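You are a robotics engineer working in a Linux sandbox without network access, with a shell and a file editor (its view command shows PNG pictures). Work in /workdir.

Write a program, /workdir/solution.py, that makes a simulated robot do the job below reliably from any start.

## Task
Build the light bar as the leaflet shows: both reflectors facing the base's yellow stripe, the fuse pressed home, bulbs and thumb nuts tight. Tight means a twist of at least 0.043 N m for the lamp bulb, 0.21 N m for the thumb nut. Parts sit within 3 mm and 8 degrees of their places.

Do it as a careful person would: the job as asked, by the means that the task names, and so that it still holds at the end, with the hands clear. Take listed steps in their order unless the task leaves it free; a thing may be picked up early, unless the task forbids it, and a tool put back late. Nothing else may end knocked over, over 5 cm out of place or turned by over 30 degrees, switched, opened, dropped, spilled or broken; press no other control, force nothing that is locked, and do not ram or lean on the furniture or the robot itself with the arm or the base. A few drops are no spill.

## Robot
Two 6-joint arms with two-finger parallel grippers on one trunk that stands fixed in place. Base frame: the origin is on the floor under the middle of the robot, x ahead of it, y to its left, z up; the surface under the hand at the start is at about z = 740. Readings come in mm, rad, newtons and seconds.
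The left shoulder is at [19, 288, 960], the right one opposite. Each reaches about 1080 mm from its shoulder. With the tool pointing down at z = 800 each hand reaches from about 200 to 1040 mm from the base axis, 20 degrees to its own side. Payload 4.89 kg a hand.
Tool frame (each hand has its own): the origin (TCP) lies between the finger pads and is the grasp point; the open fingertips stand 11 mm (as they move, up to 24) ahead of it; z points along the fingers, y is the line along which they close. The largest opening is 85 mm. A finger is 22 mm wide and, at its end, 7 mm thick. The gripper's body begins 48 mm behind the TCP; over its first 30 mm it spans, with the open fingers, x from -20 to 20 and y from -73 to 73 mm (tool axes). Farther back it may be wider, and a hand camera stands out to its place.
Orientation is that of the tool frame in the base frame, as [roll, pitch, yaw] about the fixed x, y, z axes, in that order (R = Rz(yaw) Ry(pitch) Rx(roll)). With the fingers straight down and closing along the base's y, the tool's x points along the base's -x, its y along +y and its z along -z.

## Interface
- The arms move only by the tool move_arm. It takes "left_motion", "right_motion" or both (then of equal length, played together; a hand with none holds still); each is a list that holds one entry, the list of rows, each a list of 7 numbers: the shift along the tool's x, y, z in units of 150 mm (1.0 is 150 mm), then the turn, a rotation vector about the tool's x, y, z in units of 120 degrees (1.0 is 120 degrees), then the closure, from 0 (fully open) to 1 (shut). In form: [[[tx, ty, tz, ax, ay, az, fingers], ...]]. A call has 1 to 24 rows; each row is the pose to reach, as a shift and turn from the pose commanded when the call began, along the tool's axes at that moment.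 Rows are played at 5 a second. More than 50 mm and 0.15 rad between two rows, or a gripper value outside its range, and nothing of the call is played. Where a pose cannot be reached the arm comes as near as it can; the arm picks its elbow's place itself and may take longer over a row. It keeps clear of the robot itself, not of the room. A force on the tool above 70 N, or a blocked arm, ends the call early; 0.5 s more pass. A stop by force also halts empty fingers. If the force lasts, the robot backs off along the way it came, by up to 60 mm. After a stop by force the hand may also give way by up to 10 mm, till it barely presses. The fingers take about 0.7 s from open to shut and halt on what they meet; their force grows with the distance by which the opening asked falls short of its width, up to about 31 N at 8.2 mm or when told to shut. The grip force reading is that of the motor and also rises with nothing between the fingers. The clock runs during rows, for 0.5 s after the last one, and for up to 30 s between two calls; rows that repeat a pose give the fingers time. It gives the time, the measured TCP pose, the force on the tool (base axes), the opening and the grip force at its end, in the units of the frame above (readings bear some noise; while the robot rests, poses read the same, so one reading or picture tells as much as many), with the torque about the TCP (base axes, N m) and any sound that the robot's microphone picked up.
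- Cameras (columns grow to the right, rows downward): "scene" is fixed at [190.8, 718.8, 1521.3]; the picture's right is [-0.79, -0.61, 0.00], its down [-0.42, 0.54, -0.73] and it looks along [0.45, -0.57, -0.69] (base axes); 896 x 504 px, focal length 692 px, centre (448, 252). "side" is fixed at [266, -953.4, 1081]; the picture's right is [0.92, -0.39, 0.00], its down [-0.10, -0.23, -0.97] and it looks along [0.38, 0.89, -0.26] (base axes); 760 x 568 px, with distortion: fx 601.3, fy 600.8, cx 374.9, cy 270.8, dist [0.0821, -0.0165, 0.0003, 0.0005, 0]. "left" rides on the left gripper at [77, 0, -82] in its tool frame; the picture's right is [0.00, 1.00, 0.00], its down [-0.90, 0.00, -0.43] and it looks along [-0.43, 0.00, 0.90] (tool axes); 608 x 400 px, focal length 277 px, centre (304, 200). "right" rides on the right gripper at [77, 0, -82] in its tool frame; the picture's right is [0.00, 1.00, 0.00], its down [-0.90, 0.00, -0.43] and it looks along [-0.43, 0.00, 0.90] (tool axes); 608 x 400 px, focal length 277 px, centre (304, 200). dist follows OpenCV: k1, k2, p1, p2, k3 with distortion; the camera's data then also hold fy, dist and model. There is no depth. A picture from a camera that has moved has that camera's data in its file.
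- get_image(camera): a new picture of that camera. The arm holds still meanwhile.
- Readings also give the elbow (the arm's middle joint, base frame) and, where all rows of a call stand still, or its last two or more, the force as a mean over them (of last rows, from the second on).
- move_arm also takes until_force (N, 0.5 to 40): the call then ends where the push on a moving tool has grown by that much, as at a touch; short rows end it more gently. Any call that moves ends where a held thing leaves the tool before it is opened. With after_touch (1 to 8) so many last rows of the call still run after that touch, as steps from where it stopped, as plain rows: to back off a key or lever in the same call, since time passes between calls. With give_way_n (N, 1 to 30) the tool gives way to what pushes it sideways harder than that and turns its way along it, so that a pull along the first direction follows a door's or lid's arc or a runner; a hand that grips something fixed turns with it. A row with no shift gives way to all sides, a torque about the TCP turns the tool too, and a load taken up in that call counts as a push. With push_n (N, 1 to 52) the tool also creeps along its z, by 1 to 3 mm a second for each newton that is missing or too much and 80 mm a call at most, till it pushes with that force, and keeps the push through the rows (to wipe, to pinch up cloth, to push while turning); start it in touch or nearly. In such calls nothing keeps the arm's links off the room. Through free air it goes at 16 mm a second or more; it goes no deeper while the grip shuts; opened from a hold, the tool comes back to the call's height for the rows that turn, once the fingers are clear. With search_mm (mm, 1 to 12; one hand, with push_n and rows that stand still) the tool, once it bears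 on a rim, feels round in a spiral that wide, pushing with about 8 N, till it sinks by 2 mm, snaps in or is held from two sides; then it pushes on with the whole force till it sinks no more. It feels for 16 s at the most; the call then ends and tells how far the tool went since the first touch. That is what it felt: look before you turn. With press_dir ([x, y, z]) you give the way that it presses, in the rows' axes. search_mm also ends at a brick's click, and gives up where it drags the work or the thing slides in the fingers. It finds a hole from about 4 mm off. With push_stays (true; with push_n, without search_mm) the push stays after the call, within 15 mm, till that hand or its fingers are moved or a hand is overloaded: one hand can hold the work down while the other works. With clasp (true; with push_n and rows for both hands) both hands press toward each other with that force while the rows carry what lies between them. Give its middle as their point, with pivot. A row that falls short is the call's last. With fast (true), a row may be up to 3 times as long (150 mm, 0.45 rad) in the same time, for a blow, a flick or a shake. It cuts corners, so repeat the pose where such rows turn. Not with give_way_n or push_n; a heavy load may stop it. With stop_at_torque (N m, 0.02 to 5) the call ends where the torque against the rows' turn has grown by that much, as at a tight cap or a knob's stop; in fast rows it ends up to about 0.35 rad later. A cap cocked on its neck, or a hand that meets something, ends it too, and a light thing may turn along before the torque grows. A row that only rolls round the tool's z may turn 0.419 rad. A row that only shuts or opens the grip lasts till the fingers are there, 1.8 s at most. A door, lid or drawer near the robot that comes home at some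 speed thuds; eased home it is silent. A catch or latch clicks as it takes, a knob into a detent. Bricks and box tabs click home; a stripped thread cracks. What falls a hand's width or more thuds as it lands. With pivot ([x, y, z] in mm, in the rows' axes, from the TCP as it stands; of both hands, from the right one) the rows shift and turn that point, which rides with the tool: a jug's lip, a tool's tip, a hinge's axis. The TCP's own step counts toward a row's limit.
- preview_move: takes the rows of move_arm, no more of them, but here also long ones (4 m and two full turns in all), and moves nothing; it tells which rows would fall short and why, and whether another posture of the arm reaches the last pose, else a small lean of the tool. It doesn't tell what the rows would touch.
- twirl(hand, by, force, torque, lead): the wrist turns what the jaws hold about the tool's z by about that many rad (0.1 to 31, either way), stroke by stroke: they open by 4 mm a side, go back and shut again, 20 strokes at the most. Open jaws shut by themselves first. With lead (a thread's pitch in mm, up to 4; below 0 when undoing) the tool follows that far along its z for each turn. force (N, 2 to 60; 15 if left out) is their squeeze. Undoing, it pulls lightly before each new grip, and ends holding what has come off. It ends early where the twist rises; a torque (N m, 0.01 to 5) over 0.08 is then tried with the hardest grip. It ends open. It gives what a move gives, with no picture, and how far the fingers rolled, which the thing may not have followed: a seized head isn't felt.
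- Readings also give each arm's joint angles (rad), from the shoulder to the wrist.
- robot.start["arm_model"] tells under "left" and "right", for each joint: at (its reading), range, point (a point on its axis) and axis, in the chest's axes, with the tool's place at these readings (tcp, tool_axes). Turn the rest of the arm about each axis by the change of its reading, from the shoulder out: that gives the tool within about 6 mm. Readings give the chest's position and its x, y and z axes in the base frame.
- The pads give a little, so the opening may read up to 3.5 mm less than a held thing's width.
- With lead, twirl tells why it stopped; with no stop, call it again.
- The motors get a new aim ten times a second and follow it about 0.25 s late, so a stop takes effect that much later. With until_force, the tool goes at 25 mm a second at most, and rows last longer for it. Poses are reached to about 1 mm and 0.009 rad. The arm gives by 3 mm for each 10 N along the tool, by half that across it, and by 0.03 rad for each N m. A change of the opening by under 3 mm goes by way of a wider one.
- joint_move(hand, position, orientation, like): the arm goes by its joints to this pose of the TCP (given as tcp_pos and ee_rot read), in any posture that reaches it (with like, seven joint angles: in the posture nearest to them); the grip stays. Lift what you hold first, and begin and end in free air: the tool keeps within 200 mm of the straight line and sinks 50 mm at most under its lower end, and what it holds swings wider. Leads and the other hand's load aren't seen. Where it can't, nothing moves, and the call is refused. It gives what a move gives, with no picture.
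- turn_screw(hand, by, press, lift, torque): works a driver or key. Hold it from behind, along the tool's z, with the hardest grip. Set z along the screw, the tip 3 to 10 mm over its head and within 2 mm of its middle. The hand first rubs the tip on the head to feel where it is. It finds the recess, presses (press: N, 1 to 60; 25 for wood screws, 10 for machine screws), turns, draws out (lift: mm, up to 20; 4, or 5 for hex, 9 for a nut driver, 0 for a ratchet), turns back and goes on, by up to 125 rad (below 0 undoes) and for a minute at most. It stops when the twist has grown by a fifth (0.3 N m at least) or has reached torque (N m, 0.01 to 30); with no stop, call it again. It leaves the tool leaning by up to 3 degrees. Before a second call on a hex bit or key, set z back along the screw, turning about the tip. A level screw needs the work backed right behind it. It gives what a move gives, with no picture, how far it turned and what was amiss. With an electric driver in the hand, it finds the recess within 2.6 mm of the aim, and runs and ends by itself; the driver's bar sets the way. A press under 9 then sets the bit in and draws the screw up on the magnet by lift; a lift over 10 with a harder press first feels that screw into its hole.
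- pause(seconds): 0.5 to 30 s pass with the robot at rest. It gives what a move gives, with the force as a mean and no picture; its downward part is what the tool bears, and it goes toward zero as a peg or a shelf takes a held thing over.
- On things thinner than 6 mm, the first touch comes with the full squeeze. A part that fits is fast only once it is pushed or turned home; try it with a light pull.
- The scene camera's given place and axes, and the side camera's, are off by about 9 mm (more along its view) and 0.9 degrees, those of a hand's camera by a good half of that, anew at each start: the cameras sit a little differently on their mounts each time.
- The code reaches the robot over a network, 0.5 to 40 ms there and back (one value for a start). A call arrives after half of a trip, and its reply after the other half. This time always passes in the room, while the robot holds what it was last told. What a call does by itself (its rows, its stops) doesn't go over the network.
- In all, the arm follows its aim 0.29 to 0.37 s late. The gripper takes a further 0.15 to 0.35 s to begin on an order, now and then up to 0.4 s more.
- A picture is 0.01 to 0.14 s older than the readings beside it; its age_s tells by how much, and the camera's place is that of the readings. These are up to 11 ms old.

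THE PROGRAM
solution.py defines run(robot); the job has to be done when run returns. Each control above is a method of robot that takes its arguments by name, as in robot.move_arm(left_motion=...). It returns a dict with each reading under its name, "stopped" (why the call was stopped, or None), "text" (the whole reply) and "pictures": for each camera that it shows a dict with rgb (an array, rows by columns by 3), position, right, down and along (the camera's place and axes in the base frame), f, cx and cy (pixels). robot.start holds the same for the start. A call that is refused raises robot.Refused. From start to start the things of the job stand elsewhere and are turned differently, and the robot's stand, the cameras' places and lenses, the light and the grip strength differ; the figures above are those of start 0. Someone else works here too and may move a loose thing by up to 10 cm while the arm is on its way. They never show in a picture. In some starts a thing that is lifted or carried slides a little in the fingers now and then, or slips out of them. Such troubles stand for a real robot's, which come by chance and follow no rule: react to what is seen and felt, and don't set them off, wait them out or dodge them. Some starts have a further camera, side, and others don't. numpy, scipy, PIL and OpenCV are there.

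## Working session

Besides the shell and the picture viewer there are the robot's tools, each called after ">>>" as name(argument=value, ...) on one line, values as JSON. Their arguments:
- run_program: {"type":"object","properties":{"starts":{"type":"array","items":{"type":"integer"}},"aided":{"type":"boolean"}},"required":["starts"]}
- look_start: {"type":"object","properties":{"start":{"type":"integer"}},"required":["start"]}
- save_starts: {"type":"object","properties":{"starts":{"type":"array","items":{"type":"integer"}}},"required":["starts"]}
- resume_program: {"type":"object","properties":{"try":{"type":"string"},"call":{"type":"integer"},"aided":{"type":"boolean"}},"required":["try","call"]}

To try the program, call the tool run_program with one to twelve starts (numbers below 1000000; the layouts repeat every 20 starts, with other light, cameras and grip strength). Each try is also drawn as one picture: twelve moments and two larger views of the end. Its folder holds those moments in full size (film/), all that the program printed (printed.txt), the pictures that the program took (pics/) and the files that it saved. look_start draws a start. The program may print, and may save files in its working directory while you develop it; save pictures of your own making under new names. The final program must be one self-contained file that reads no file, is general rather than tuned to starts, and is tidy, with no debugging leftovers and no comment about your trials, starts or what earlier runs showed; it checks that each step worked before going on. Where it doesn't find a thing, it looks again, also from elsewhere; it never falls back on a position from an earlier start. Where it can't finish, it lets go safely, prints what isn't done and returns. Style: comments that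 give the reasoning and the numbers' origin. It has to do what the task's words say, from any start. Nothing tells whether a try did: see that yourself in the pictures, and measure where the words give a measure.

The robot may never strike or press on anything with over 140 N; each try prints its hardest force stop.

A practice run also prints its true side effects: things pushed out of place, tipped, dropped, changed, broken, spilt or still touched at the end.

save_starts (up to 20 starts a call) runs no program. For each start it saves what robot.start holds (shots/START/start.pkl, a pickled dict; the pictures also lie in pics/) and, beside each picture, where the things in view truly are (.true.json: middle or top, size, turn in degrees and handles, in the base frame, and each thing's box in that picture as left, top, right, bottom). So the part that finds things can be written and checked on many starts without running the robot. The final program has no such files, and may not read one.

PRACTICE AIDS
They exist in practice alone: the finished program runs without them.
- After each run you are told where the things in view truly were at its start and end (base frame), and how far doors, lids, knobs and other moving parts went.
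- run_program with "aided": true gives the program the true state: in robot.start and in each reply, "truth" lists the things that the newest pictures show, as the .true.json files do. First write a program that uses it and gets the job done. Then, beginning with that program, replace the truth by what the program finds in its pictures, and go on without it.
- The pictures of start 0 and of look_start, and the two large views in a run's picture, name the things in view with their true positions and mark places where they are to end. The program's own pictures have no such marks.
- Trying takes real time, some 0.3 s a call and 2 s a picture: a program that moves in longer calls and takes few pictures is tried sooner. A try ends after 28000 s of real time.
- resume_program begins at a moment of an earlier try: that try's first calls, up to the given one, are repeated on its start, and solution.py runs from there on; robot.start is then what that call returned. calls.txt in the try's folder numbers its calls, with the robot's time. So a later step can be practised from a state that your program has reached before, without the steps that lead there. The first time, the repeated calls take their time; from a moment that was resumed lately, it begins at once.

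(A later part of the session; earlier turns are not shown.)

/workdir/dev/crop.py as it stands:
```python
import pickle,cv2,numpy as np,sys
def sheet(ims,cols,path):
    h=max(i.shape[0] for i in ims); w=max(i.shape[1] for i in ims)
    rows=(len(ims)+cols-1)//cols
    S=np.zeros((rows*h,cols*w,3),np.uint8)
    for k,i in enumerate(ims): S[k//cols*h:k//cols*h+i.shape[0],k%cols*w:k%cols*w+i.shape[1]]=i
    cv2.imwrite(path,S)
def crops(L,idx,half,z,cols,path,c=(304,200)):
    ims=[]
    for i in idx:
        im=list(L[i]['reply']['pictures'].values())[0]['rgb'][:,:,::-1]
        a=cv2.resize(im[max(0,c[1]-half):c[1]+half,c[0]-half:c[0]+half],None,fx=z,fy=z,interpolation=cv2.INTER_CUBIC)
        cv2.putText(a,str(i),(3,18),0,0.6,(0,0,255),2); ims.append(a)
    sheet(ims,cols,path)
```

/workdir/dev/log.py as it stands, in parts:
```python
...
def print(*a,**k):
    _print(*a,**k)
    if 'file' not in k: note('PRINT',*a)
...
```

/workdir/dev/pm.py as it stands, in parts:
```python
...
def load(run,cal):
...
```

```bash
cd /workdir && cat src/k_fitter.py; cat dev/build.py dev/log.py dev/common.py
```

```text
# ---------------------------------------------------------------------------
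# The assembly
# ---------------------------------------------------------------------------

# A seat is a part's pose on the base. Its gates are the heights above it at which the part enters a close fit.
Seat = namedtuple("Seat", "kind pose gates")


def on_posts(kind, z, *tops):
    return [Seat(kind, shift(side * POST_X, 0, z), [top - z for top in (*tops, POST_TOP)]) for side in BOTH]


STEPS = [  # in the leaflet's order
    on_posts(BUSH, FLOOR),
    on_posts(GEAR, FLOOR + 10),
    [Seat(MOTOR, shift(side * CRADLE_X, CRADLE_Y - 18.5, 19.5), [5]) for side in BOTH],
    on_posts(BULB, 37),
    on_posts(REFLECTOR, FLOOR + 20, 85),
    [Seat(FUSE, SOCKET @ shift(z=FLOOR), [10])],
    [Seat(MIRROR, DIAGONAL @ shift(z=FLOOR), [12])],
    [Seat(RED, HALF @ shift(96.5, 0, FLOOR), [10])],
    [Seat(AMBER, shift(96.5, 0, FLOOR), [10])],
    [Seat(COVER, shift(z=22), [87, 18])],
    [Seat(NUT, shift(0, side * STUD_Y, 110), [15]) for side in BOTH],
]
Thread = namedtuple("Thread", "length lead torque")
THREADS = {BULB: Thread(7, 3.0, 0.07), NUT: Thread(15, 1.5, 0.3)}


class Fitter:
    def __init__(self, robot):
        self.robot, self.bench = robot, Bench()
        self.pilot = Pilot(robot, self.bench)
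        self.scout = Scout(self.pilot)

    # Taking

    def sight(self, thing, view, leeway=6.0, loose=False):
        """Measure a thing anew in one picture. Gives whether it is still about where it was."""
        T, merit = refine(thing.kind, thing.pose, [view], self.bench.bodies(thing), leeway, loose)
        note("sight", thing.kind.name, (T - thing.pose)[:3, 3], np.degrees(rotvec(T @ inv(thing.pose))), round(merit, 2))
        if merit > LIKELY:
            self.bench.place(thing, T)
        return merit > LIKELY

    def approach(self, thing, goal):
        """Bring a hand over a thing, and plan its move from what that hand's camera sees."""
        upright = thing.kind in THREADS
        move = Planner(self.pilot, thing).next_move(thing.pose, goal, upright)
        for _ in range(4):
            tool = move.start @ move.grip
            if not self.sight(thing, self.scout.picture(move.arm, shift(z=50) @ tool)):
                thing.lost = True
                raise Trouble(f"the {thing.kind.name} is not where it was")
            seen, move = move, Planner(self.pilot, thing).next_move(thing.pose, goal, upright)
            if move.arm is seen.arm:
                break
        note("move", move.arm.side, round(move.cost, 2), move.pinch.width, np.degrees(np.pi - tilt_of(move.start @ move.grip)).round(), move.goal[:3, 3])
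        return move

    def take(self, thing, move):
        arm, pinch, tool = move.arm, move.pinch, move.start @ move.grip
        arm.fingers(pinch.width + pinch.play)
        self.pilot.travel(arm, tool)
        if arm.feel(tool) and gap(arm.pose, tool)[0] > 2.5:
            thing.lost = True
            raise Trouble(f"the fingers met something on their way to the {thing.kind.name}")
        arm.settle(tool, 0.8)
        arm.fingers(0)
        note("gripped", arm.width, pinch.width)
        if abs(arm.width - pinch.width) > 4:
            thing.lost = True
            raise Trouble(f"the fingers missed the {thing.kind.name}")
        arm.load, arm.in_hand = thing, inv(arm.pose) @ move.start
        arm.in_hand[1, 3] -= apply(arm.in_hand, pinch.point)[1]  # the pads have centred it

    # Carrying

    def check_hold(self, move):
        arm, thing = move.arm, move.arm.load
        thing.pose = arm.pose @ arm.in_hand
        if arm.width < move.pinch.width - 5:
            arm.load, thing.lost = None, True
            raise Trouble(f"the {thing.kind.name} slipped out of the fingers")

    def measure(self, move, leeway):
        """One picture tells both how the part lies in the hand and where the base is."""
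        arm, thing = move.arm, move.arm.load
        view = arm.look()
        self.check_hold(move)
        if self.sight(thing, view, leeway, True):
            arm.in_hand = inv(view.tool) @ thing.pose
        return view

    def let_go(self, move):
        arm, thing = move.arm, move.arm.load
        thing.pose = arm.pose @ arm.in_hand
        arm.fingers(move.pinch.width + move.pinch.play)
        arm.load = None
        return self.scout.picture(arm, shift(z=45) @ arm.aim)

    def set_down(self, thing, move):
        arm = move.arm
        self.pilot.travel(arm, move.goal @ inv(arm.in_hand))
        self.measure(move, 5)
        arm.feel(shift(z=-3) @ move.goal @ inv(arm.in_hand), 2.5)
        self.check_hold(move)
        thing.lost = not self.sight(thing, self.let_go(move))

    # Fitting

    def target(self, seat):
        """Where a seat is now. A reflector goes by the pins of its gear."""
        T = self.bench.base.pose @ seat.pose
        if seat.kind is REFLECTOR:
            gear = min((part.pose for part in self.bench.parts if part.kind is GEAR), key=lambda U: gap(T, U)[0])
            T = shift(*(gear - T)[:2, 3] / 2) @ T @ turn(z=wrap(yaw_of(gear) - yaw_of(T), np.pi))
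        return T

    def seat_pose(self, arm, seat):
        """The tool's pose with the held part on its seat, turned no more than needed."""
        T, part = self.target(seat), arm.pose @ arm.in_hand
        spin = yaw_of(inv(T) @ part)
        if seat.kind.fold:
            spin -= wrap(spin, 2 * np.pi / seat.kind.fold)
        return T @ turn(z=spin) @ inv(arm.in_hand)

    def insert(self, thing, move, seat):
        arm, base = move.arm, self.bench.base

        def height():
            return arm.pose[2, 3] - self.seat_pose(arm, seat)[2, 3]

        self.pilot.travel(arm, move.goal @ inv(arm.in_hand))
        self.sight(base, self.measure(move, 5))
        arm.move(at_height(self.seat_pose(arm, seat), arm.aim[2, 3]))
        for gate in seat.gates:
            if arm.feel(shift(z=gate + 3) @ self.seat_pose(arm, seat)):
                note("early touch", height())
            self.sight(base, self.measure(move, 0), 0)
            arm.settle(shift(z=gate + 3) @ self.seat_pose(arm, seat))
        note("before push", (arm.pose - self.seat_pose(arm, seat))[:3, 3])
        arm.push(height(), 4)
        note("pushed", (arm.pose - self.seat_pose(arm, seat))[:3, 3], arm.force)
        rest = THREADS[seat.kind].length if seat.kind in THREADS else 8 * (seat.kind is FUSE)
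        if height() > rest + 1.5:
            arm.push(0, 6, search_mm=3)
            note("searched", (arm.pose - self.seat_pose(arm, seat))[:3, 3], arm.force, arm.reply["stopped"])
        note("picture", arm.look() and None)
        if seat.kind in THREADS:
            self.screw(arm, THREADS[seat.kind])
        view = self.let_go(move)
        self.sight(base, view)
        thing.pose = at_height(thing.pose, self.target(seat)[2, 3])
        self.sight(thing, view, 4, True)
        note("SEATED", seat.kind.name, (inv(self.target(seat)) @ thing.pose)[:3, 3], np.degrees(rotvec(inv(self.target(seat)) @ thing.pose)))
        thing.seated = True
        if seat.kind is FUSE:
            self.press(arm, thing)

    def screw(self, arm, thread):
        for _ in range(4):
            reply = arm.call("twirl", hand=arm.side, by=25, force=12, torque=thread.torque, lead=thread.lead)
            note("twirl", reply["stopped"], arm.pose[:3, 3])
            if reply["stopped"]:
                return

    def press(self, arm, fuse):
        top = apply(fuse.pose, [0, 0, 29.2 + tip_of(0)])
        tool = min((tool_pose(top, yaw_of(fuse.pose) + yaw) for yaw in (0, np.pi)), key=lambda T: strain(arm, T))
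        tool = tool_pose(top, yaw_of(self.bench.base.pose))
        arm.fingers(0)
        self.pilot.travel(arm, tool)
        arm.feel(shift(z=12) @ tool)
        for force in (4, 10, 20, 30, 40, 4):
            arm.push(15, force)
            note("press", force, (arm.pose - tool)[:3, 3], arm.force, arm.reply["text"][-150:])
        self.sight(fuse, self.scout.picture(arm, shift(z=45) @ arm.aim), 3, True)

    def fit(self, thing, seat):
        for _ in range(6):
            note("=====", thing.kind.name)
            try:
                if thing.lost:
                    self.scout.search()
                if thing.lost:
                    return
                if thing.kind.shape.radius > 80:
                    move = Planner(self.pilot, thing).next_move(thing.pose, self.target(seat), False)
                    self.sight(self.bench.base, self.scout.gaze(move.arm, self.target(seat)[:3, 3], 0, 250)[0])
                move = self.approach(thing, self.target(seat))
                self.take(thing, move)
                if alike(thing.kind, move.goal, self.target(seat), 1, 0.1):
                    return self.insert(thing, move, seat)
                self.set_down(thing, move)
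            except Trouble as trouble:
                print(f"Trying again: {trouble}.")
                for arm in self.pilot.arms:
                    if arm not in self.pilot.parked:
                        arm.fingers(OPEN)
                        if arm.load:
                            arm.load.pose, arm.load.lost, arm.load = arm.pose @ arm.in_hand, True, None
                        self.pilot.rise(arm)

    def build(self):
        self.scout.survey()
        for seats in STEPS:
            things = [part for part in self.bench.parts if part.kind is seats[0].kind]
            for seat, thing in zip(sorted(seats, key=lambda seat: self.target(seat)[1, 3]), sorted(things, key=lambda thing: thing.pose[1, 3])):
                if not thing.seated:
                    note(checkpoint(self))
                    self.fit(thing, seat)
        note(checkpoint(self))
        for arm in self.pilot.arms:
            self.pilot.park(arm)


def run(robot):
    Fitter(robot).build()
# build.py            -> dev build with logging
# build.py RUN CALL   -> dev build that resumes from a checkpoint
# build.py final      -> the finished program
import glob,sys,re
s=''.join(open(f).read() for f in sorted(glob.glob('/workdir/src/[a-z]_*.py')))
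a=[x for x in sys.argv[1:] if not x.endswith('.py')]
if a==['final']: s=re.sub(r'^ *note\(.*\n','',s,flags=re.M)
else:
    s+='\n\nRESUME='+repr(f'/workdir/runs/{a[0]}/ck{a[1]}.pkl' if a else None)+'\n'+open('/workdir/dev/log.py').read()
    for f in sys.argv[1:]:
        if f.endswith('.py'): s+='\n\n'+open('/workdir/dev/'+f).read()
open('/workdir/solution.py','w').write(s.rstrip()+'\n');compile(s,'solution.py','exec');print(s.count('\n'),'lines')
import pickle,time,re
np.set_printoptions(suppress=True,precision=2,linewidth=170)
class Logged:
    def __init__(s,r): s.r=r;s.start=r.start;s.Refused=r.Refused;s.n=0;s.f=open('log.txt','w')
    def __getattr__(s,name):
        def f(**k):
            s.n+=1
            r=getattr(s.r,name)(**k)
            h=k.get('hand') or ('left' if 'left_motion' in k else 'right' if 'right_motion' in k else None)
            o={a:b for a,b in k.items() if 'motion' not in a}
            if h:
                extra=[l for l in r['text'].split('\n') if l.strip() and not re.match(r'(time|left_|right_|chest|truth|stopped|left joints|right joints)',l)]
                n=len(k[h+'_motion'][0]) if h+'_motion' in k else ''
                print(s.n,name,h,n,o,f"t={r['time']}",r[h+'_tcp_pos'],r[h+'_ee_rot'],'F',r[h+'_wrist_force'],'M',r[h+'_moment'],'w',r[h+'_grip_width'],r[h+'_grasp_force'],r['stopped'] or '',' | '.join(extra)[:400],file=s.f,flush=True)
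            else: print(s.n,name,o,file=s.f,flush=True)
            return r
        return f
_LOG=None;_VIEWS=[]
def note(*a):
    if a!=(None,): print('##',*a,file=_LOG.f,flush=True)
def checkpoint(F):
    b=F.bench
    pickle.dump(dict(things=[{k:v for k,v in vars(t).items() if k!='kind'} for t in b.things],outline=b.outline,arms=[dict(m=vars(a.mounting),bias=a.bias,closure=a.closure,parked=a in F.pilot.parked) for a in F.pilot.arms]),open(f'ck{_LOG.n}.pkl','wb'))
    note('checkpoint',_LOG.n)
_look=Arm.look
def _logged_look(a):
    v=_look(a);b=_F.bench
    _VIEWS.append(dict(side=a.side,width=a.width,offset=a.mounting.offset,slack=a.mounting.slack,bench=a.mounting.bench,call=_LOG.n,load=b.things.index(a.load) if a.load else None,in_hand=a.in_hand,things=[(t.kind.name,t.pose,t.lost,t.seated) for t in b.things]))
    note('view',len(_VIEWS)-1);pickle.dump(_VIEWS,open('views.pkl','wb'));return v
Arm.look=_logged_look
_run=run;_init=Fitter.__init__
def _logged_init(F,robot):
    global _F
    _init(F,robot);_F=F
    if RESUME:
        d=pickle.load(open(RESUME,'rb'));robot.n=int(re.findall(r'ck(\d+)',RESUME)[0]);F.bench.outline=d['outline'];F.scout.survey=lambda:None
        for t,x in zip(F.bench.things,d['things']): vars(t).update(x)
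        for a,x in zip(F.pilot.arms,d['arms']):
            vars(a.mounting).update(x['m']);a.bias=x['bias'];a.closure=x['closure'];a.aim=a.pose
            if x['parked']: F.pilot.parked.add(a)
Fitter.__init__=_logged_init
_print=print
def print(*a,**k):
    _print(*a,**k)
    if 'file' not in k: note('PRINT',*a)
def run(robot):
    global _LOG
    _LOG=Logged(robot);t0=time.time();_run(_LOG);print('real',round(time.time()-t0),'cpu',round(time.process_time()))
import glob,pickle,sys,os
SRC=os.path.join(os.path.dirname(os.path.abspath(__file__)),'..','src')
for f in sorted(glob.glob(SRC+'/[a-z]_*.py')): exec(compile(open(f).read(),f,'exec'))
np.set_printoptions(suppress=True,precision=2,linewidth=170)
from crop import sheet
import json
def pic(f):
    d=json.load(open(f[:-4]+'.json'));d['rgb']=cv2.imread(f)[:,:,::-1];return d
def handpics(run):
    fs=[f for f in glob.glob(f'/workdir/runs/{run}/pics/*.png') if not os.path.basename(f).startswith('000_') and ('left' in f or 'right' in f)]
    return sorted(fs,key=lambda f:int(os.path.basename(f).split('_')[0]))
RUNS={0:'006_start0',1:'006_start1',**{s:f'007_start{s}' for s in(4,6,8,11,15,17,18)}}
def truth(s):
    d={}
    return max((json.load(open(f))['things'] for f in glob.glob(f'/workdir/shots/{s%20}/pics/*.true.json')),key=len)
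def survey(s):
    L=pickle.load(open(f'/workdir/runs/{RUNS[s]}/log.pkl','rb'));M={h:Mounting() for h in('left','right')};V=[]
    for f,(h,tag,r) in zip(handpics(RUNS[s]),L):
        v=View(pic(f),M[h],85.);v.cam=h;v.tag=tag;v.last=r;V.append(v)
    return V,M
def detected(s):
    V,M=survey(s);o,found=pickle.load(open(f'/workdir/tmp/det{s}.pkl','rb'))
    for h in M: M[h].offset=o[h];M[h].slack=3
    for v in V: v.mask_hand()
    return V,M,found
def views_of(run,s):
    L=pickle.load(open(f'/workdir/runs/{run}/log.pkl','rb'));o,found=pickle.load(open(f'/workdir/tmp/det{s}.pkl','rb'));M={h:Mounting() for h in o};V=[]
    for h in M: M[h].offset=o[h];M[h].slack=3
    for f,(h,tag,w) in zip(handpics(run),L):
        v=View(pic(f),M[h],w);v.cam=h;v.tag=tag;V.append(v)
    return V,M,found
KINDS={k.name:k for k in PARTS+(BASE,LEAFLET,HOLDER)}
def note(*a): print('   ',*a)
KI={0:BASE,1:BUSH,2:GEAR,3:MOTOR,4:REFLECTOR,5:RED,6:BUSH,7:GEAR,8:MOTOR,9:REFLECTOR,10:AMBER,11:MIRROR,12:COVER,13:BULB,14:NUT,15:BULB}
def true_poses(s): return [(KI[i],shift(*t['centre'][:2],740)@turn(z=deg(t['yaw']))@shift(y=-2*(i in(4,9)))) for i,t in enumerate(truth(s))]
def run_views(run,idx=None):
    L=pickle.load(open(f'/workdir/runs/{run}/views.pkl','rb'));fs=handpics(run)[-len(L):];V={}
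    for i in (range(len(L)) if idx is None else idx):
        l=L[i];m=Mounting();m.offset=l['offset'];m.slack=l['slack'];m.bench=l['bench'];v=View(pic(fs[i]),m,l['width']);v.log=l;v.i=i
        v.things=[(KINDS[n],v.tool@l['in_hand'] if j==l['load'] else T) for j,(n,T,lost,seated) in enumerate(l['things']) if not lost]
        v.load=(KINDS[l['things'][l['load']][0]],v.tool@l['in_hand']) if l['load'] else None
        V[i]=v
    return V
def fitter_at(run,ck,s):
    import types
    F=Fitter(types.SimpleNamespace(start=pickle.load(open(f'/workdir/shots/{s%20}/start.pkl','rb'))))
    d=pickle.load(open(f'/workdir/runs/{run}/ck{ck}.pkl','rb'));F.bench.outline=d['outline']
    for t,x in zip(F.bench.things,d['things']): vars(t).update(x)
    return F
```

```bash
cd /workdir; ls runs/009_start0 | head -40; cat runs/009_start0/printed.txt; grep -c . runs/009_start0/log.txt; free -m; nproc
```

```text
calls.txt
ck118.pkl
ck145.pkl
ck169.pkl
ck194.pkl
ck229.pkl
ck258.pkl
ck283.pkl
ck312.pkl
ck357.pkl
ck392.pkl
ck434.pkl
ck467.pkl
ck505.pkl
ck536.pkl
ck710.pkl
ck742.pkl
ck768.pkl
ck94.pkl
film
film.png
log.txt
pics
printed.txt
solution.py
views.pkl
Trying again: the cover is not where it was.
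real 3063 cpu 97
1246
               total        used        free      shared  buff/cache   available
Mem:            3984         325        3585          13         295        3659
Swap:              0           0           0
2
```

View /workdir/start0/pics/000_scene.png

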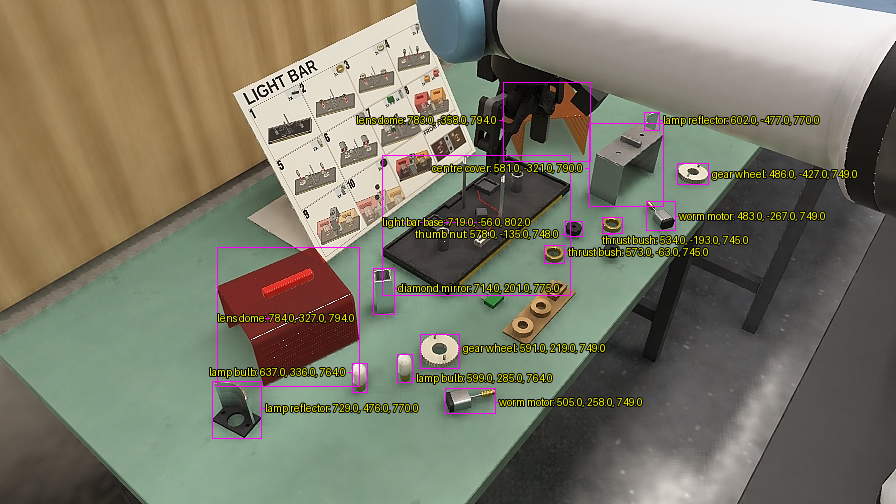

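```bash
cd /workdir && grep -v '^## view' runs/009_start0/log.txt | grep -v 'pause\|get_image' | cut -c1-215 | sed -n '60,150p'
```

```text
101 move_arm right 3 {'until_force': 4} t=188.8 [533.2, -192.8, 766.1] [3.138, -0.003, 2.885] F [0.0, -0.2, 0.4] M [0.0, 0.0, -0.02] w 49.2 0.1  
102 move_arm right 2 {} t=191.1 [533.1, -192.8, 766.1] [3.138, -0.003, 2.885] F [-0.2, -0.1, 0.9] M [0.0, 0.02, 0.02] w 32.9 30.6  
## gripped 32.9 32.6
103 move_arm right 14 {} t=194.8 [716.6, -161.5, 832.3] [3.136, 0.003, 3.12] F [-0.3, -0.1, -0.6] M [0.01, 0.04, -0.01] w 32.9 30.8  
## sight bush [ 0.02  0.13 -0.  ] [ 0.   -0.    2.47] 0.29
## sight base [ 0.06 -0.1  -0.  ] [ 0.    0.   -0.02] 0.69
106 move_arm right 2 {} t=197.3 [716.6, -161.5, 832.1] [-3.14, -0.003, 3.12] F [0.4, -0.9, 0.2] M [0.01, 0.01, 0.0] w 32.9 30.1  
107 move_arm right 1 {'until_force': 4} t=198.4 [716.0, -160.5, 819.2] [3.131, -0.004, 3.121] F [-0.5, -0.7, -0.1] M [0.0, 0.01, -0.01] w 32.9 31.1  
## sight bush [-0.08 -0.04 -0.  ] [0.   0.   2.22] 0.29
## sight base [ 0.03  0.14 -0.  ] [0.   0.   0.01] 0.68
## before push [-0.05  0.28 39.15]
110 move_arm right 16 {'push_n': 4, 'press_dir': [-0.003750215369658834, -0.011563669860401983, 0.9999261059818582]} t=203.5 [716.1, -160.8, 792.8] [3.131, -0.004, 3.121] F [0.7, -0.3, -0.3] M [-0.01, 0.01, 0.02] w 
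## pushed [ 0.05 -0.02 12.55] [ 0.7 -0.3 -0.3]
111 move_arm right 3 {'push_n': 6, 'press_dir': [-0.0037502153696588303, -0.01156366986040194, 0.9999261059818574], 'search_mm': 3} t=209.4 [715.1, -161.7, 780.2] [3.129, 0.0, 3.114] F [0.3, 1.1, 1.1] M [-0.01, 0.01
## searched [-0.95 -0.92 -0.05] [0.3 1.1 1.1] stopped in row 3 (right hand): it sank and bears again, or is held from two sides; the commanded pose is now the measured one
## picture None
114 move_arm right 2 {} t=212.1 [715.1, -161.8, 780.2] [3.129, 0.0, 3.114] F [-0.1, -0.1, 0.9] M [-0.02, 0.0, -0.03] w 48.8 0.1  
115 move_arm right 9 {} t=214.6 [715.1, -161.7, 826.6] [3.129, 0.0, 3.114] F [0.0, -0.1, -0.8] M [-0.01, -0.01, 0.04] w 48.8 0.0  
116 move_arm right 2 {} t=216.3 [715.1, -161.7, 826.6] [3.129, 0.0, 3.114] F [-0.8, 1.0, 0.1] M [0.02, 0.0, 0.02] w 84.8 0.1  
## sight base [-0.11 -0.19 -0.  ] [ 0. -0. -0.] 0.7
## sight bush [-0.07 -0.28 -0.  ] [-0.  -0.  -1.2] 0.34
## SEATED bush [ 0.55 -0.37  0.  ] [ -0.23   0.56 -86.87]
## checkpoint 118
## ===== bush
119 move_arm right 10 {} t=220.4 [573.0, -64.8, 815.3] [-3.14, 0.003, -2.634] F [0.0, -0.9, 0.0] M [-0.01, 0.0, 0.04] w 84.8 0.1  
## sight bush [ 0.23 -0.34 -0.  ] [-0.    0.    3.92] 0.47
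## move right 0.07 32.6 0.0 [721.88  49.57 754.  ]
122 move_arm right 2 {} t=223.3 [573.1, -64.9, 815.3] [-3.14, 0.003, -2.634] F [-1.0, 0.5, -0.6] M [0.0, -0.03, 0.0] w 49.2 0.0  
123 move_arm right 6 {} t=225.3 [571.3, -64.0, 784.6] [-3.138, -0.004, -2.829] F [0.6, 0.2, -0.1] M [0.01, -0.02, -0.04] w 49.2 0.0  
124 move_arm right 2 {'until_force': 4} t=226.8 [570.8, -61.6, 766.6] [-3.138, -0.004, -2.829] F [0.5, -1.2, -0.6] M [0.04, -0.03, 0.0] w 49.2 0.0  
125 move_arm right 2 {} t=227.8 [571.5, -62.3, 766.7] [-3.138, -0.004, -2.829] F [0.4, 0.5, -0.4] M [0.03, 0.0, -0.02] w 49.2 0.1  
126 move_arm right 2 {} t=228.9 [571.9, -62.1, 766.1] [-3.138, -0.004, -2.829] F [-0.1, 0.2, 0.8] M [-0.01, 0.0, 0.01] w 49.2 0.0  
127 move_arm right 2 {} t=229.9 [572.0, -62.1, 766.2] [-3.138, -0.004, -2.829] F [-0.1, 0.4, -1.0] M [0.02, -0.01, 0.0] w 49.2 0.1  
128 move_arm right 2 {} t=232.1 [572.0, -62.1, 766.2] [-3.138, -0.004, -2.829] F [-0.1, -0.3, -0.1] M [0.01, 0.0, -0.01] w 32.2 30.4  
## gripped 32.2 32.6
129 move_arm right 12 {} t=235.3 [721.4, 48.4, 830.8] [3.138, -0.004, 3.119] F [-0.2, -0.7, 0.2] M [-0.01, -0.01, 0.02] w 32.2 31.0  
## sight bush [ 0.02  0.16 -0.  ] [-0.    0.   -4.38] 0.3
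## sight base [-0.14  0.13 -0.  ] [-0.    0.    0.01] 0.69
132 move_arm right 2 {} t=237.8 [720.7, 48.9, 830.9] [-3.133, -0.005, 3.121] F [-0.2, 1.0, -0.4] M [0.0, 0.0, -0.01] w 32.2 31.0  
133 move_arm right 1 {'until_force': 4} t=239.0 [720.1, 49.8, 818.5] [-3.138, 0.002, 3.121] F [-0.1, -0.4, -0.1] M [0.01, -0.01, -0.02] w 32.2 30.7  
## sight bush [ 0.   -0.02 -0.  ] [-0.    0.   -0.15] 0.21
## sight base [ 0.22 -0.29 -0.  ] [-0.    0.    0.01] 0.67
136 move_arm right 2 {} t=241.2 [720.8, 48.9, 818.4] [-3.138, 0.002, 3.121] F [0.7, -0.3, -0.7] M [-0.02, -0.02, 0.03] w 32.2 30.0  
## before push [-0.09  0.05 38.25]
137 move_arm right 15 {'push_n': 4, 'press_dir': [0.002397051172366011, 0.0028160872290607106, 0.9999931618758182]} t=244.9 [721.0, 49.3, 793.3] [-3.138, 0.004, 3.121] F [0.0, 0.0, -0.7] M [-0.01, 0.04, 0.02] w 32.2
## pushed [ 0.11  0.45 13.15] [ 0.   0.  -0.7]
138 move_arm right 3 {'push_n': 6, 'press_dir': [0.004397038696038651, 0.0028160628202937273, 0.999986367827531], 'search_mm': 3} t=251.4 [720.3, 48.2, 779.6] [3.133, 0.0, 3.112] F [-0.1, 0.6, 0.2] M [0.02, -0.02, 0
## searched [-0.59 -0.65 -0.55] [-0.1  0.6  0.2] stopped in row 3 (right hand): it sank and bears again, or is held from two sides; the commanded pose is now the measured one
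## picture None
141 move_arm right 2 {} t=253.9 [720.3, 48.2, 779.6] [3.133, 0.0, 3.112] F [0.9, -0.2, -0.1] M [-0.01, 0.0, 0.02] w 49.2 0.1  
142 move_arm right 9 {} t=256.4 [720.3, 48.6, 826.3] [3.133, 0.0, 3.112] F [0.0, 0.5, 0.3] M [-0.01, -0.01, 0.01] w 49.2 0.0  
143 move_arm right 2 {} t=258.1 [720.3, 48.6, 826.3] [3.133, 0.0, 3.112] F [0.5, -0.4, 0.1] M [0.02, 0.04, 0.03] w 85.1 0.1  
## sight base [-0.03  0.26 -0.  ] [-0.    0.   -0.01] 0.68
## sight bush [-0.1   0.13 -0.  ] [-0.   -0.   -0.69] 0.27
## SEATED bush [ 0.58 -0.32 -0.  ] [ 0.63  0.33 85.29]
## checkpoint 145
## ===== gear
146 move_arm right 22 {} t=264.9 [485.9, -426.7, 814.0] [3.141, -0.004, 1.504] F [0.1, -0.3, 0.4] M [0.01, 0.01, -0.02] w 85.1 0.1  
## sight gear [ 0.41 -0.   -0.  ] [ 0.   -0.    0.28] 0.57
## move right 0.11 55 0.0 [ 717.04 -160.28  764.  ]
149 move_arm right 2 {} t=267.6 [486.0, -426.6, 814.1] [3.141, -0.004, 1.506] F [-0.1, 0.5, 0.6] M [-0.02, 0.0, -0.03] w 70.9 0.2  
150 move_arm right 6 {} t=269.6 [485.9, -427.2, 781.4] [-3.141, 0.0, 1.511] F [-0.1, 0.4, -0.5] M [-0.03, -0.02, 0.01] w 70.9 0.0  
151 move_arm right 1 {'until_force': 4} t=271.0 [486.3, -427.1, 763.0] [3.14, 0.0, 1.511] F [0.1, 0.5, 0.7] M [-0.01, 0.02, 0.0] w 70.9 0.2  
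152 move_arm right 2 {} t=273.1 [485.9, -427.4, 763.1] [3.14, 0.0, 1.511] F [-0.8, -0.3, -0.3] M [-0.02, -0.03, -0.01] w 56.1 30.3  
## gripped 56.1 55
153 move_arm right 22 {} t=278.4 [636.5, -254.0, 864.8] [-3.136, 0.009, -2.646] F [-1.0, -0.4, 0.0] M [0.01, -0.03, 0.0] w 56.1 31.2  
154 move_arm right 10 {} t=281.1 [714.5, -159.6, 826.6] [3.138, 0.005, -1.59] F [0.8, 0.5, -1.0] M [0.01, -0.04, 0.0] w 56.1 31.3  
## sight gear [-0.13  0.02 -0.  ] [-0.    0.   -0.25] 0.6
## sight base [ 0.15 -0.28 -0.  ] [ 0.  0. -0.] 0.66
157 move_arm right 2 {} t=283.9 [716.5, -160.4, 826.7] [-3.14, -0.002, -1.59] F [-1.1, -0.6, -0.1] M [-0.02, 0.0, -0.03] w 56.1 30.9  
158 move_arm right 1 {'until_force': 4} t=285.0 [715.8, -160.7, 815.8] [-3.14, -0.002, -1.59] F [-0.6, -0.1, -0.3] M [0.01, 0.02, -0.02] w 56.1 30.6  
## sight gear [ 0.    0.04 -0.  ] [-0.    0.    0.01] 0.61
## sight base [-0.08  0.05  0.  ] [0. 0. 0.] 0.65
## before push [-0.32  0.19 29.23]
161 move_arm right 12 {'push_n': 4, 'press_dir': [-0.0007573455067824216, 0.0006108586053254778, 0.9999995266396629]} t=289.6 [715.9, -160.9, 796.3] [-3.14, -0.002, -1.59] F [0.0, -0.1, -0.3] M [-0.02, 0.01, -0.02] 
## pushed [-0.22 -0.11  9.63] [ 0.  -0.1 -0.3]
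162 move_arm right 3 {'push_n': 6, 'press_dir': [-0.0007573455067824367, 0.000610858605325477, 0.9999995266396622], 'search_mm': 3} t=296.2 [716.3, -162.2, 787.2] [3.142, 0.004, -1.59] F [-1.1, 0.9, 0.2] M [-0.01, 0
## searched [ 0.18 -1.41  0.53] [-1.1  0.9  0.2] stopped in row 3 (right hand): it sank and bears again, or is held from two sides; the commanded pose is now the measured one
## picture None
165 move_arm right 2 {} t=299.1 [716.3, -162.2, 787.2] [3.142, 0.004, -1.59] F [-0.6, 0.4, 0.0] M [0.01, -0.01, -0.01] w 71.0 0.1  
166 move_arm right 7 {} t=301.3 [716.3, -161.4, 831.2] [3.142, 0.004, -1.59] F [-0.3, -0.6, -0.1] M [-0.01, 0.01, -0.01] w 71.0 0.0  
167 move_arm right 2 {} t=302.7 [716.4, -161.4, 831.3] [3.142, 0.004, -1.59] F [-0.1, 0.2, 0.2] M [0.0, 0.0, 0.0] w 84.9 0.2  
## sight base [-0.   -0.19 -0.  ] [ 0.    0.   -0.02] 0.68
## sight gear [-0.12 -0.06 -0.  ] [-0.   -0.    0.12] 0.6
## SEATED gear [ 0.93  0.03 -0.  ] [-0.05  0.25  0.15]
## checkpoint 169
## ===== gear
170 move_arm right 20 {} t=309.4 [418.9, -559.8, 1051.0] [-3.133, 0.0, 3.14] F [0.1, -0.4, 0.1] M [0.0, -0.01, -0.03] w 84.9 0.0  
171 move_arm left 18 {} t=313.7 [589.7, 217.3, 809.8] [3.14, 0.001, 1.8] F [-0.2, -0.2, 0.3] M [0.01, 0.01, 0.02] w 85.6 0.1  
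## sight gear [ 0.26 -0.07 -0.  ] [ 0.    0.   -0.18] 0.57
## move left 0.31 55 0.0 [722.01  49.25 764.  ]
```

```bash
cd /workdir && grep  'twirl\|SEATED\|pushed\|searched\|gripped' runs/009_start0/log.txt | cut -c1-420; python - <<'E'
import json,glob
d=max((json.load(open(f))['things'] for f in glob.glob('shots/0/pics/*.true.json')),key=len)
for t in d: print({k:v for k,v in t.items() if k!='box'})
E
```

```text
## gripped 32.9 32.6
## pushed [ 0.05 -0.02 12.55] [ 0.7 -0.3 -0.3]
## searched [-0.95 -0.92 -0.05] [0.3 1.1 1.1] stopped in row 3 (right hand): it sank and bears again, or is held from two sides; the commanded pose is now the measured one
## SEATED bush [ 0.55 -0.37  0.  ] [ -0.23   0.56 -86.87]
## gripped 32.2 32.6
## pushed [ 0.11  0.45 13.15] [ 0.   0.  -0.7]
## searched [-0.59 -0.65 -0.55] [-0.1  0.6  0.2] stopped in row 3 (right hand): it sank and bears again, or is held from two sides; the commanded pose is now the measured one
## SEATED bush [ 0.58 -0.32 -0.  ] [ 0.63  0.33 85.29]
## gripped 56.1 55
## pushed [-0.22 -0.11  9.63] [ 0.  -0.1 -0.3]
## searched [ 0.18 -1.41  0.53] [-1.1  0.9  0.2] stopped in row 3 (right hand): it sank and bears again, or is held from two sides; the commanded pose is now the measured one
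## SEATED gear [ 0.93  0.03 -0.  ] [-0.05  0.25  0.15]
## gripped 56.0 55
## pushed [ 0.29 -0.02  8.44] [-0.5 -0.4 -0.1]
## searched [ 0.39 -0.12  0.54] [-0.5  0.1  1.7] stopped in row 3 (left hand): it sank and bears again, or is held from two sides; the commanded pose is now the measured one
## SEATED gear [0.28 0.62 0.  ] [ -0.51  -0.19 179.83]
## gripped 24.4 24
## pushed [-0.07  0.37  2.15] [-2.9 -1.5 -1. ]
## searched [-1.47 -0.23  0.35] [0.3 1.6 0.6] stopped in row 3 (right hand): it sank and bears again, or is held from two sides; the commanded pose is now the measured one
## SEATED motor [ 0.36 -0.23 -0.  ] [1.67 0.15 0.12]
## gripped 29.8 30
## pushed [0.22 0.31 0.96] [-1.6  0.   2.2]
## SEATED motor [-1.53  0.25 -0.  ] [-0.05 -0.23 -0.07]
## gripped 18.8 19
## pushed [ 0.6  -0.5   5.25] [ 2.3 -2.9 -0.2]
278 twirl left  {'hand': 'left', 'by': 25, 'force': 12, 'torque': 0.07, 'lead': 3.0} t=550.6 [716.5, -161.2, 827.4] [3.142, -0.024, 2.536] F [0.3, 1.0, 0.6] M [0.02, 0.0, 0.0] w 28.5 0.2 the twist at the wrist rose to the torque asked for fingers rolled: 12.409 | strokes: 7
## twirl the twist at the wrist rose to the torque asked for [ 716.33 -160.54  827.01]
## SEATED bulb [ 0.12 -0.1  -0.  ] [-0.21 -0.24 57.66]
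## gripped 19.0 19
## pushed [-0.09  0.17  5.31] [-1.9 -0.3  6.8]
307 twirl left  {'hand': 'left', 'by': 25, 'force': 12, 'torque': 0.07, 'lead': 3.0} t=647.8 [720.2, 49.6, 826.0] [3.14, 0.005, 2.55] F [0.0, -0.3, -0.5] M [-0.01, -0.02, 0.05] w 29.1 0.0 the twist at the wrist rose to the torque asked for fingers rolled: 12.322 | strokes: 7
## twirl the twist at the wrist rose to the torque asked for [720.2   49.95 825.87]
## SEATED bulb [-0.1   0.19 -0.  ] [ 0.3  -0.15 54.29]
## gripped 52.0 52
## pushed [-0.41  0.19  3.68] [-0.7  0.2 -0.3]
## searched [ 0.19  0.29 -0.32] [0.2 2.  4.8] None
## SEATED reflector [ 0.2  -0.11 -0.  ] [ 0.05 -0.89 -2.57]
## gripped 51.9 52
## pushed [0.02 0.28 4.29] [ 0.  -1.  -0.4]
## searched [ 1.32 -2.72  0.29] [-2.1  1.4  7.4] None
## SEATED reflector [-0.01  0.5  -0.  ] [-0.48  1.87  0.25]
## gripped 28.6 29
## pushed [ 0.35 -0.56  1.3 ] [-0.6  0.1  0.1]
## SEATED fuse [0.17 0.4  0.  ] [  -0.37    0.06 -179.86]
## gripped 26.1 26
## pushed [-0.01 -0.36  2.38] [ 0.7  0.5 -1. ]
## searched [-1.91  2.54  0.18] [ 4.9 -5.2  6.7] None
## SEATED mirror [ 0.04 -0.08 -1.5 ] [  0.36  -0.22 179.61]
## gripped 12.0 10
## pushed [-0.43 -0.35 12.97] [0.2 0.2 1.9]
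## searched [ 0.77 -0.45 11.77] [ 0.9 -0.1  3.8] None
## SEATED red dome [-1.54 -0.54  0.  ] [-0.26  0.02 -2.69]
## gripped 12.1 10
## pushed [-0.62 -0.38  2.85] [ 0.4  1.7 -1.9]
## searched [-2.02  1.42  1.35] [ 2.2  0.8 -0.9] stopped in row 3 (right hand): it sank and bears again, or is held from two sides; the commanded pose is now the measured one
## SEATED amber dome [ 0.08  0.09 -0.  ] [ 0.62 -0.83 -0.01]
## gripped 27.7 27
## pushed [-0.07 -0.23  6.94] [-2.9 -2.8  5. ]
735 twirl right  {'hand': 'right', 'by': 25, 'force': 12, 'torque': 0.3, 'lead': 1.5} t=1412.4 [757.5, -56.6, 886.1] [3.131, -0.002, 0.855] F [0.3, -0.2, -0.5] M [0.0, 0.02, -0.03] w 41.9 0.0  fingers rolled: 18.5 | strokes: 7
## twirl None [758.69 -56.36 885.  ]
736 twirl right  {'hand': 'right', 'by': 25, 'force': 12, 'torque': 0.3, 'lead': 1.5} t=1478.1 [758.5, -56.0, 884.4] [3.133, 0.002, 0.861] F [0.0, -0.1, -0.3] M [-0.02, -0.01, 0.0] w 41.9 0.0  fingers rolled: 15.708 | strokes: 6
## twirl None [759.69 -55.76 883.3 ]
737 twirl right  {'hand': 'right', 'by': 25, 'force': 12, 'torque': 0.3, 'lead': 1.5} t=1522.7 [758.1, -56.3, 884.9] [-3.133, 0.009, -3.035] F [0.0, -0.7, 0.0] M [0.01, 0.01, 0.01] w 41.7 0.1 the twist at the wrist rose to the torque asked for fingers rolled: 3.578 | strokes: 5
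## twirl the twist at the wrist rose to the torque asked for [759.29 -56.06 883.8 ]
## SEATED thumb nut [0.3  0.16 0.  ] [ 0.1  -0.95 94.84]
## gripped 27.9 27
## pushed [-0.25  0.03 13.88] [-1.2 -1.3  3.6]
762 twirl right  {'hand': 'right', 'by': 25, 'force': 12, 'torque': 0.3, 'lead': 1.5} t=1620.1 [677.9, -54.7, 891.0] [3.129, 0.01, 0.848] F [-0.1, -0.5, 0.7] M [0.03, 0.02, -0.01] w 41.5 0.1  fingers rolled: 18.5 | strokes: 7
## twirl None [678.99 -54.41 890.21]
763 twirl right  {'hand': 'right', 'by': 25, 'force': 12, 'torque': 0.3, 'lead': 1.5} t=1680.2 [677.9, -53.9, 892.8] [-3.123, 0.0, 3.025] F [-0.5, 0.2, -0.4] M [0.01, -0.03, 0.04] w 0.0 25.4 the grip shut on nothing fingers rolled: 7.592 | strokes: 4
## twirl the grip shut on nothing [678.99 -53.61 892.01]
## SEATED thumb nut [ 0.29 -0.35 -0.  ] [-0.92 -0.94 82.84]
{'name': 'light bar base', 'centre': [719.0, -56.0, 802.0], 'size': [356.0, 144.0, 125.0], 'yaw': -91.0, 'tilt': 0, 'foot_top_z': [740.0, 865.0]}
{'name': 'thrust bush', 'centre': [573.0, -63.0, 745.0], 'size': [33.0, 33.0, 10.0], 'yaw': -31.0, 'tilt': 0, 'foot_top_z': [740.0, 750.0]}
{'name': 'gear wheel', 'centre': [591.0, 219.0, 749.0], 'size': [56.0, 56.0, 18.0], 'yaw': -32.0, 'tilt': 0, 'foot_top_z': [740.0, 758.0]}
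{'name': 'worm motor', 'centre': [505.0, 258.0, 749.0], 'size': [24.0, 67.0, 19.0], 'yaw': -35.0, 'tilt': 0, 'foot_top_z': [740.0, 759.0]}
{'name': 'lamp reflector', 'centre': [729.0, 476.0, 770.0], 'size': [54.0, 34.0, 60.0], 'yaw': -170.0, 'tilt': 0, 'foot_top_z': [740.0, 800.0]}
{'name': 'lens dome', 'centre': [784.0, 327.0, 794.0], 'size': [151.0, 132.0, 108.0], 'yaw': -107.0, 'tilt': 0, 'foot_top_z': [740.0, 848.0]}
{'name': 'thrust bush', 'centre': [534.0, -193.0, 745.0], 'size': [33.0, 33.0, 10.0], 'yaw': -47.0, 'tilt': 0, 'foot_top_z': [740.0, 750.0]}
{'name': 'gear wheel', 'centre': [486.0, -427.0, 749.0], 'size': [56.0, 56.0, 18.0], 'yaw': -94.0, 'tilt': 0, 'foot_top_z': [740.0, 758.0]}
{'name': 'worm motor', 'centre': [483.0, -267.0, 749.0], 'size': [24.0, 67.0, 19.0], 'yaw': 59.0, 'tilt': 0, 'foot_top_z': [740.0, 759.0]}
{'name': 'lamp reflector', 'centre': [602.0, -477.0, 770.0], 'size': [54.0, 34.0, 60.0], 'yaw': -89.0, 'tilt': 0, 'foot_top_z': [740.0, 800.0]}
{'name': 'lens dome', 'centre': [783.0, -358.0, 794.0], 'size': [151.0, 132.0, 108.0], 'yaw': -42.0, 'tilt': 0, 'foot_top_z': [740.0, 848.0]}
{'name': 'diamond mirror', 'centre': [714.0, 201.0, 775.0], 'size': [26.0, 26.0, 70.0], 'yaw': -42.0, 'tilt': 0, 'foot_top_z': [740.0, 810.0]}
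{'name': 'centre cover', 'centre': [581.0, -321.0, 790.0], 'size': [56.0, 140.0, 100.0], 'yaw': -4.0, 'tilt': 0, 'foot_top_z': [740.0, 840.0]}
{'name': 'lamp bulb', 'centre': [637.0, 336.0, 764.0], 'size': [19.0, 19.0, 48.0], 'yaw': 69.0, 'tilt': 0, 'foot_top_z': [740.0, 788.0]}
{'name': 'thumb nut', 'centre': [578.0, -135.0, 748.0], 'size': [28.0, 28.0, 16.0], 'yaw': 84.0, 'tilt': 0, 'foot_top_z': [740.0, 756.0]}
{'name': 'lamp bulb', 'centre': [599.0, 285.0, 764.0], 'size': [19.0, 19.0, 48.0], 'yaw': -101.0, 'tilt': 0, 'foot_top_z': [740.0, 788.0]}
```

```bash
cd /workdir && for d in runs/00[5-9]*; do echo $d $(stat -c '%y' $d/solution.py | cut -c12-19) $(ls -tr $d/pics/*.png | head -1 | xargs stat -c '%y' | cut -c12-19) $(ls -t $d/pics/*.png | head -1 | xargs stat -c '%y' | cut -c12-19) $(stat -c '%y' $d/film.png | cut -c12-19) $(ls $d/pics/*.png | wc -l) "$(tail -1 $d/calls.txt | cut -c1-60)"; done; du -sh runs/009_start0; df -h /workdir | tail -1; ls runs/009_start0/pics | head -20; ls runs/009_start0/pics | wc -l
```

```text
runs/005_start0 13:09:58 00:00:00 00:00:00 00:00:00 54 201 228.8 s move_arm
runs/006_start0 13:19:46 00:00:00 00:00:00 00:00:00 44 127 162.3 s move_arm
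runs/006_start1 13:19:47 00:00:00 00:00:00 00:00:00 44 127 162.4 s move_arm
runs/007_start11 13:23:13 00:00:00 00:00:00 00:00:00 34 97 123.9 s move_arm
runs/007_start15 13:23:14 00:00:00 00:00:00 00:00:00 34 97 123.1 s move_arm
runs/007_start17 13:22:42 00:00:00 00:00:00 00:00:00 34 97 128.1 s move_arm
runs/007_start18 13:22:41 00:00:00 00:00:00 00:00:00 34 97 127.4 s move_arm
runs/007_start3 13:23:16 00:00:00 00:00:00 00:00:00 8 14 13.6 s move_arm
runs/007_start4 13:23:14 00:00:00 00:00:00 00:00:00 34 97 121.2 s move_arm
runs/007_start6 13:22:40 00:00:00 00:00:00 00:00:00 19 50 66.1 s move_arm
runs/007_start8 13:22:42 00:00:00 00:00:00 00:00:00 34 97 128.0 s move_arm
runs/008_start0 13:37:50 00:00:00 00:00:00 00:00:00 40 197 293.3 s move_arm
runs/009_start0 13:57:31 00:00:00 00:00:00 00:00:00 171 769 1692.0 s move_arm
56M	runs/009_start0
/dev/vda        252G  1.9G   80G   3% /
000_left.json
000_left.png
000_right.json
000_right.png
000_scene.json
000_scene.png
000_side.json
000_side.png
005_left.json
005_left.png
009_left.json
009_left.png
012_left.json
012_left.png
016_left.json
016_left.png
019_left.json
019_left.png
023_left.json
023_left.png
342
```

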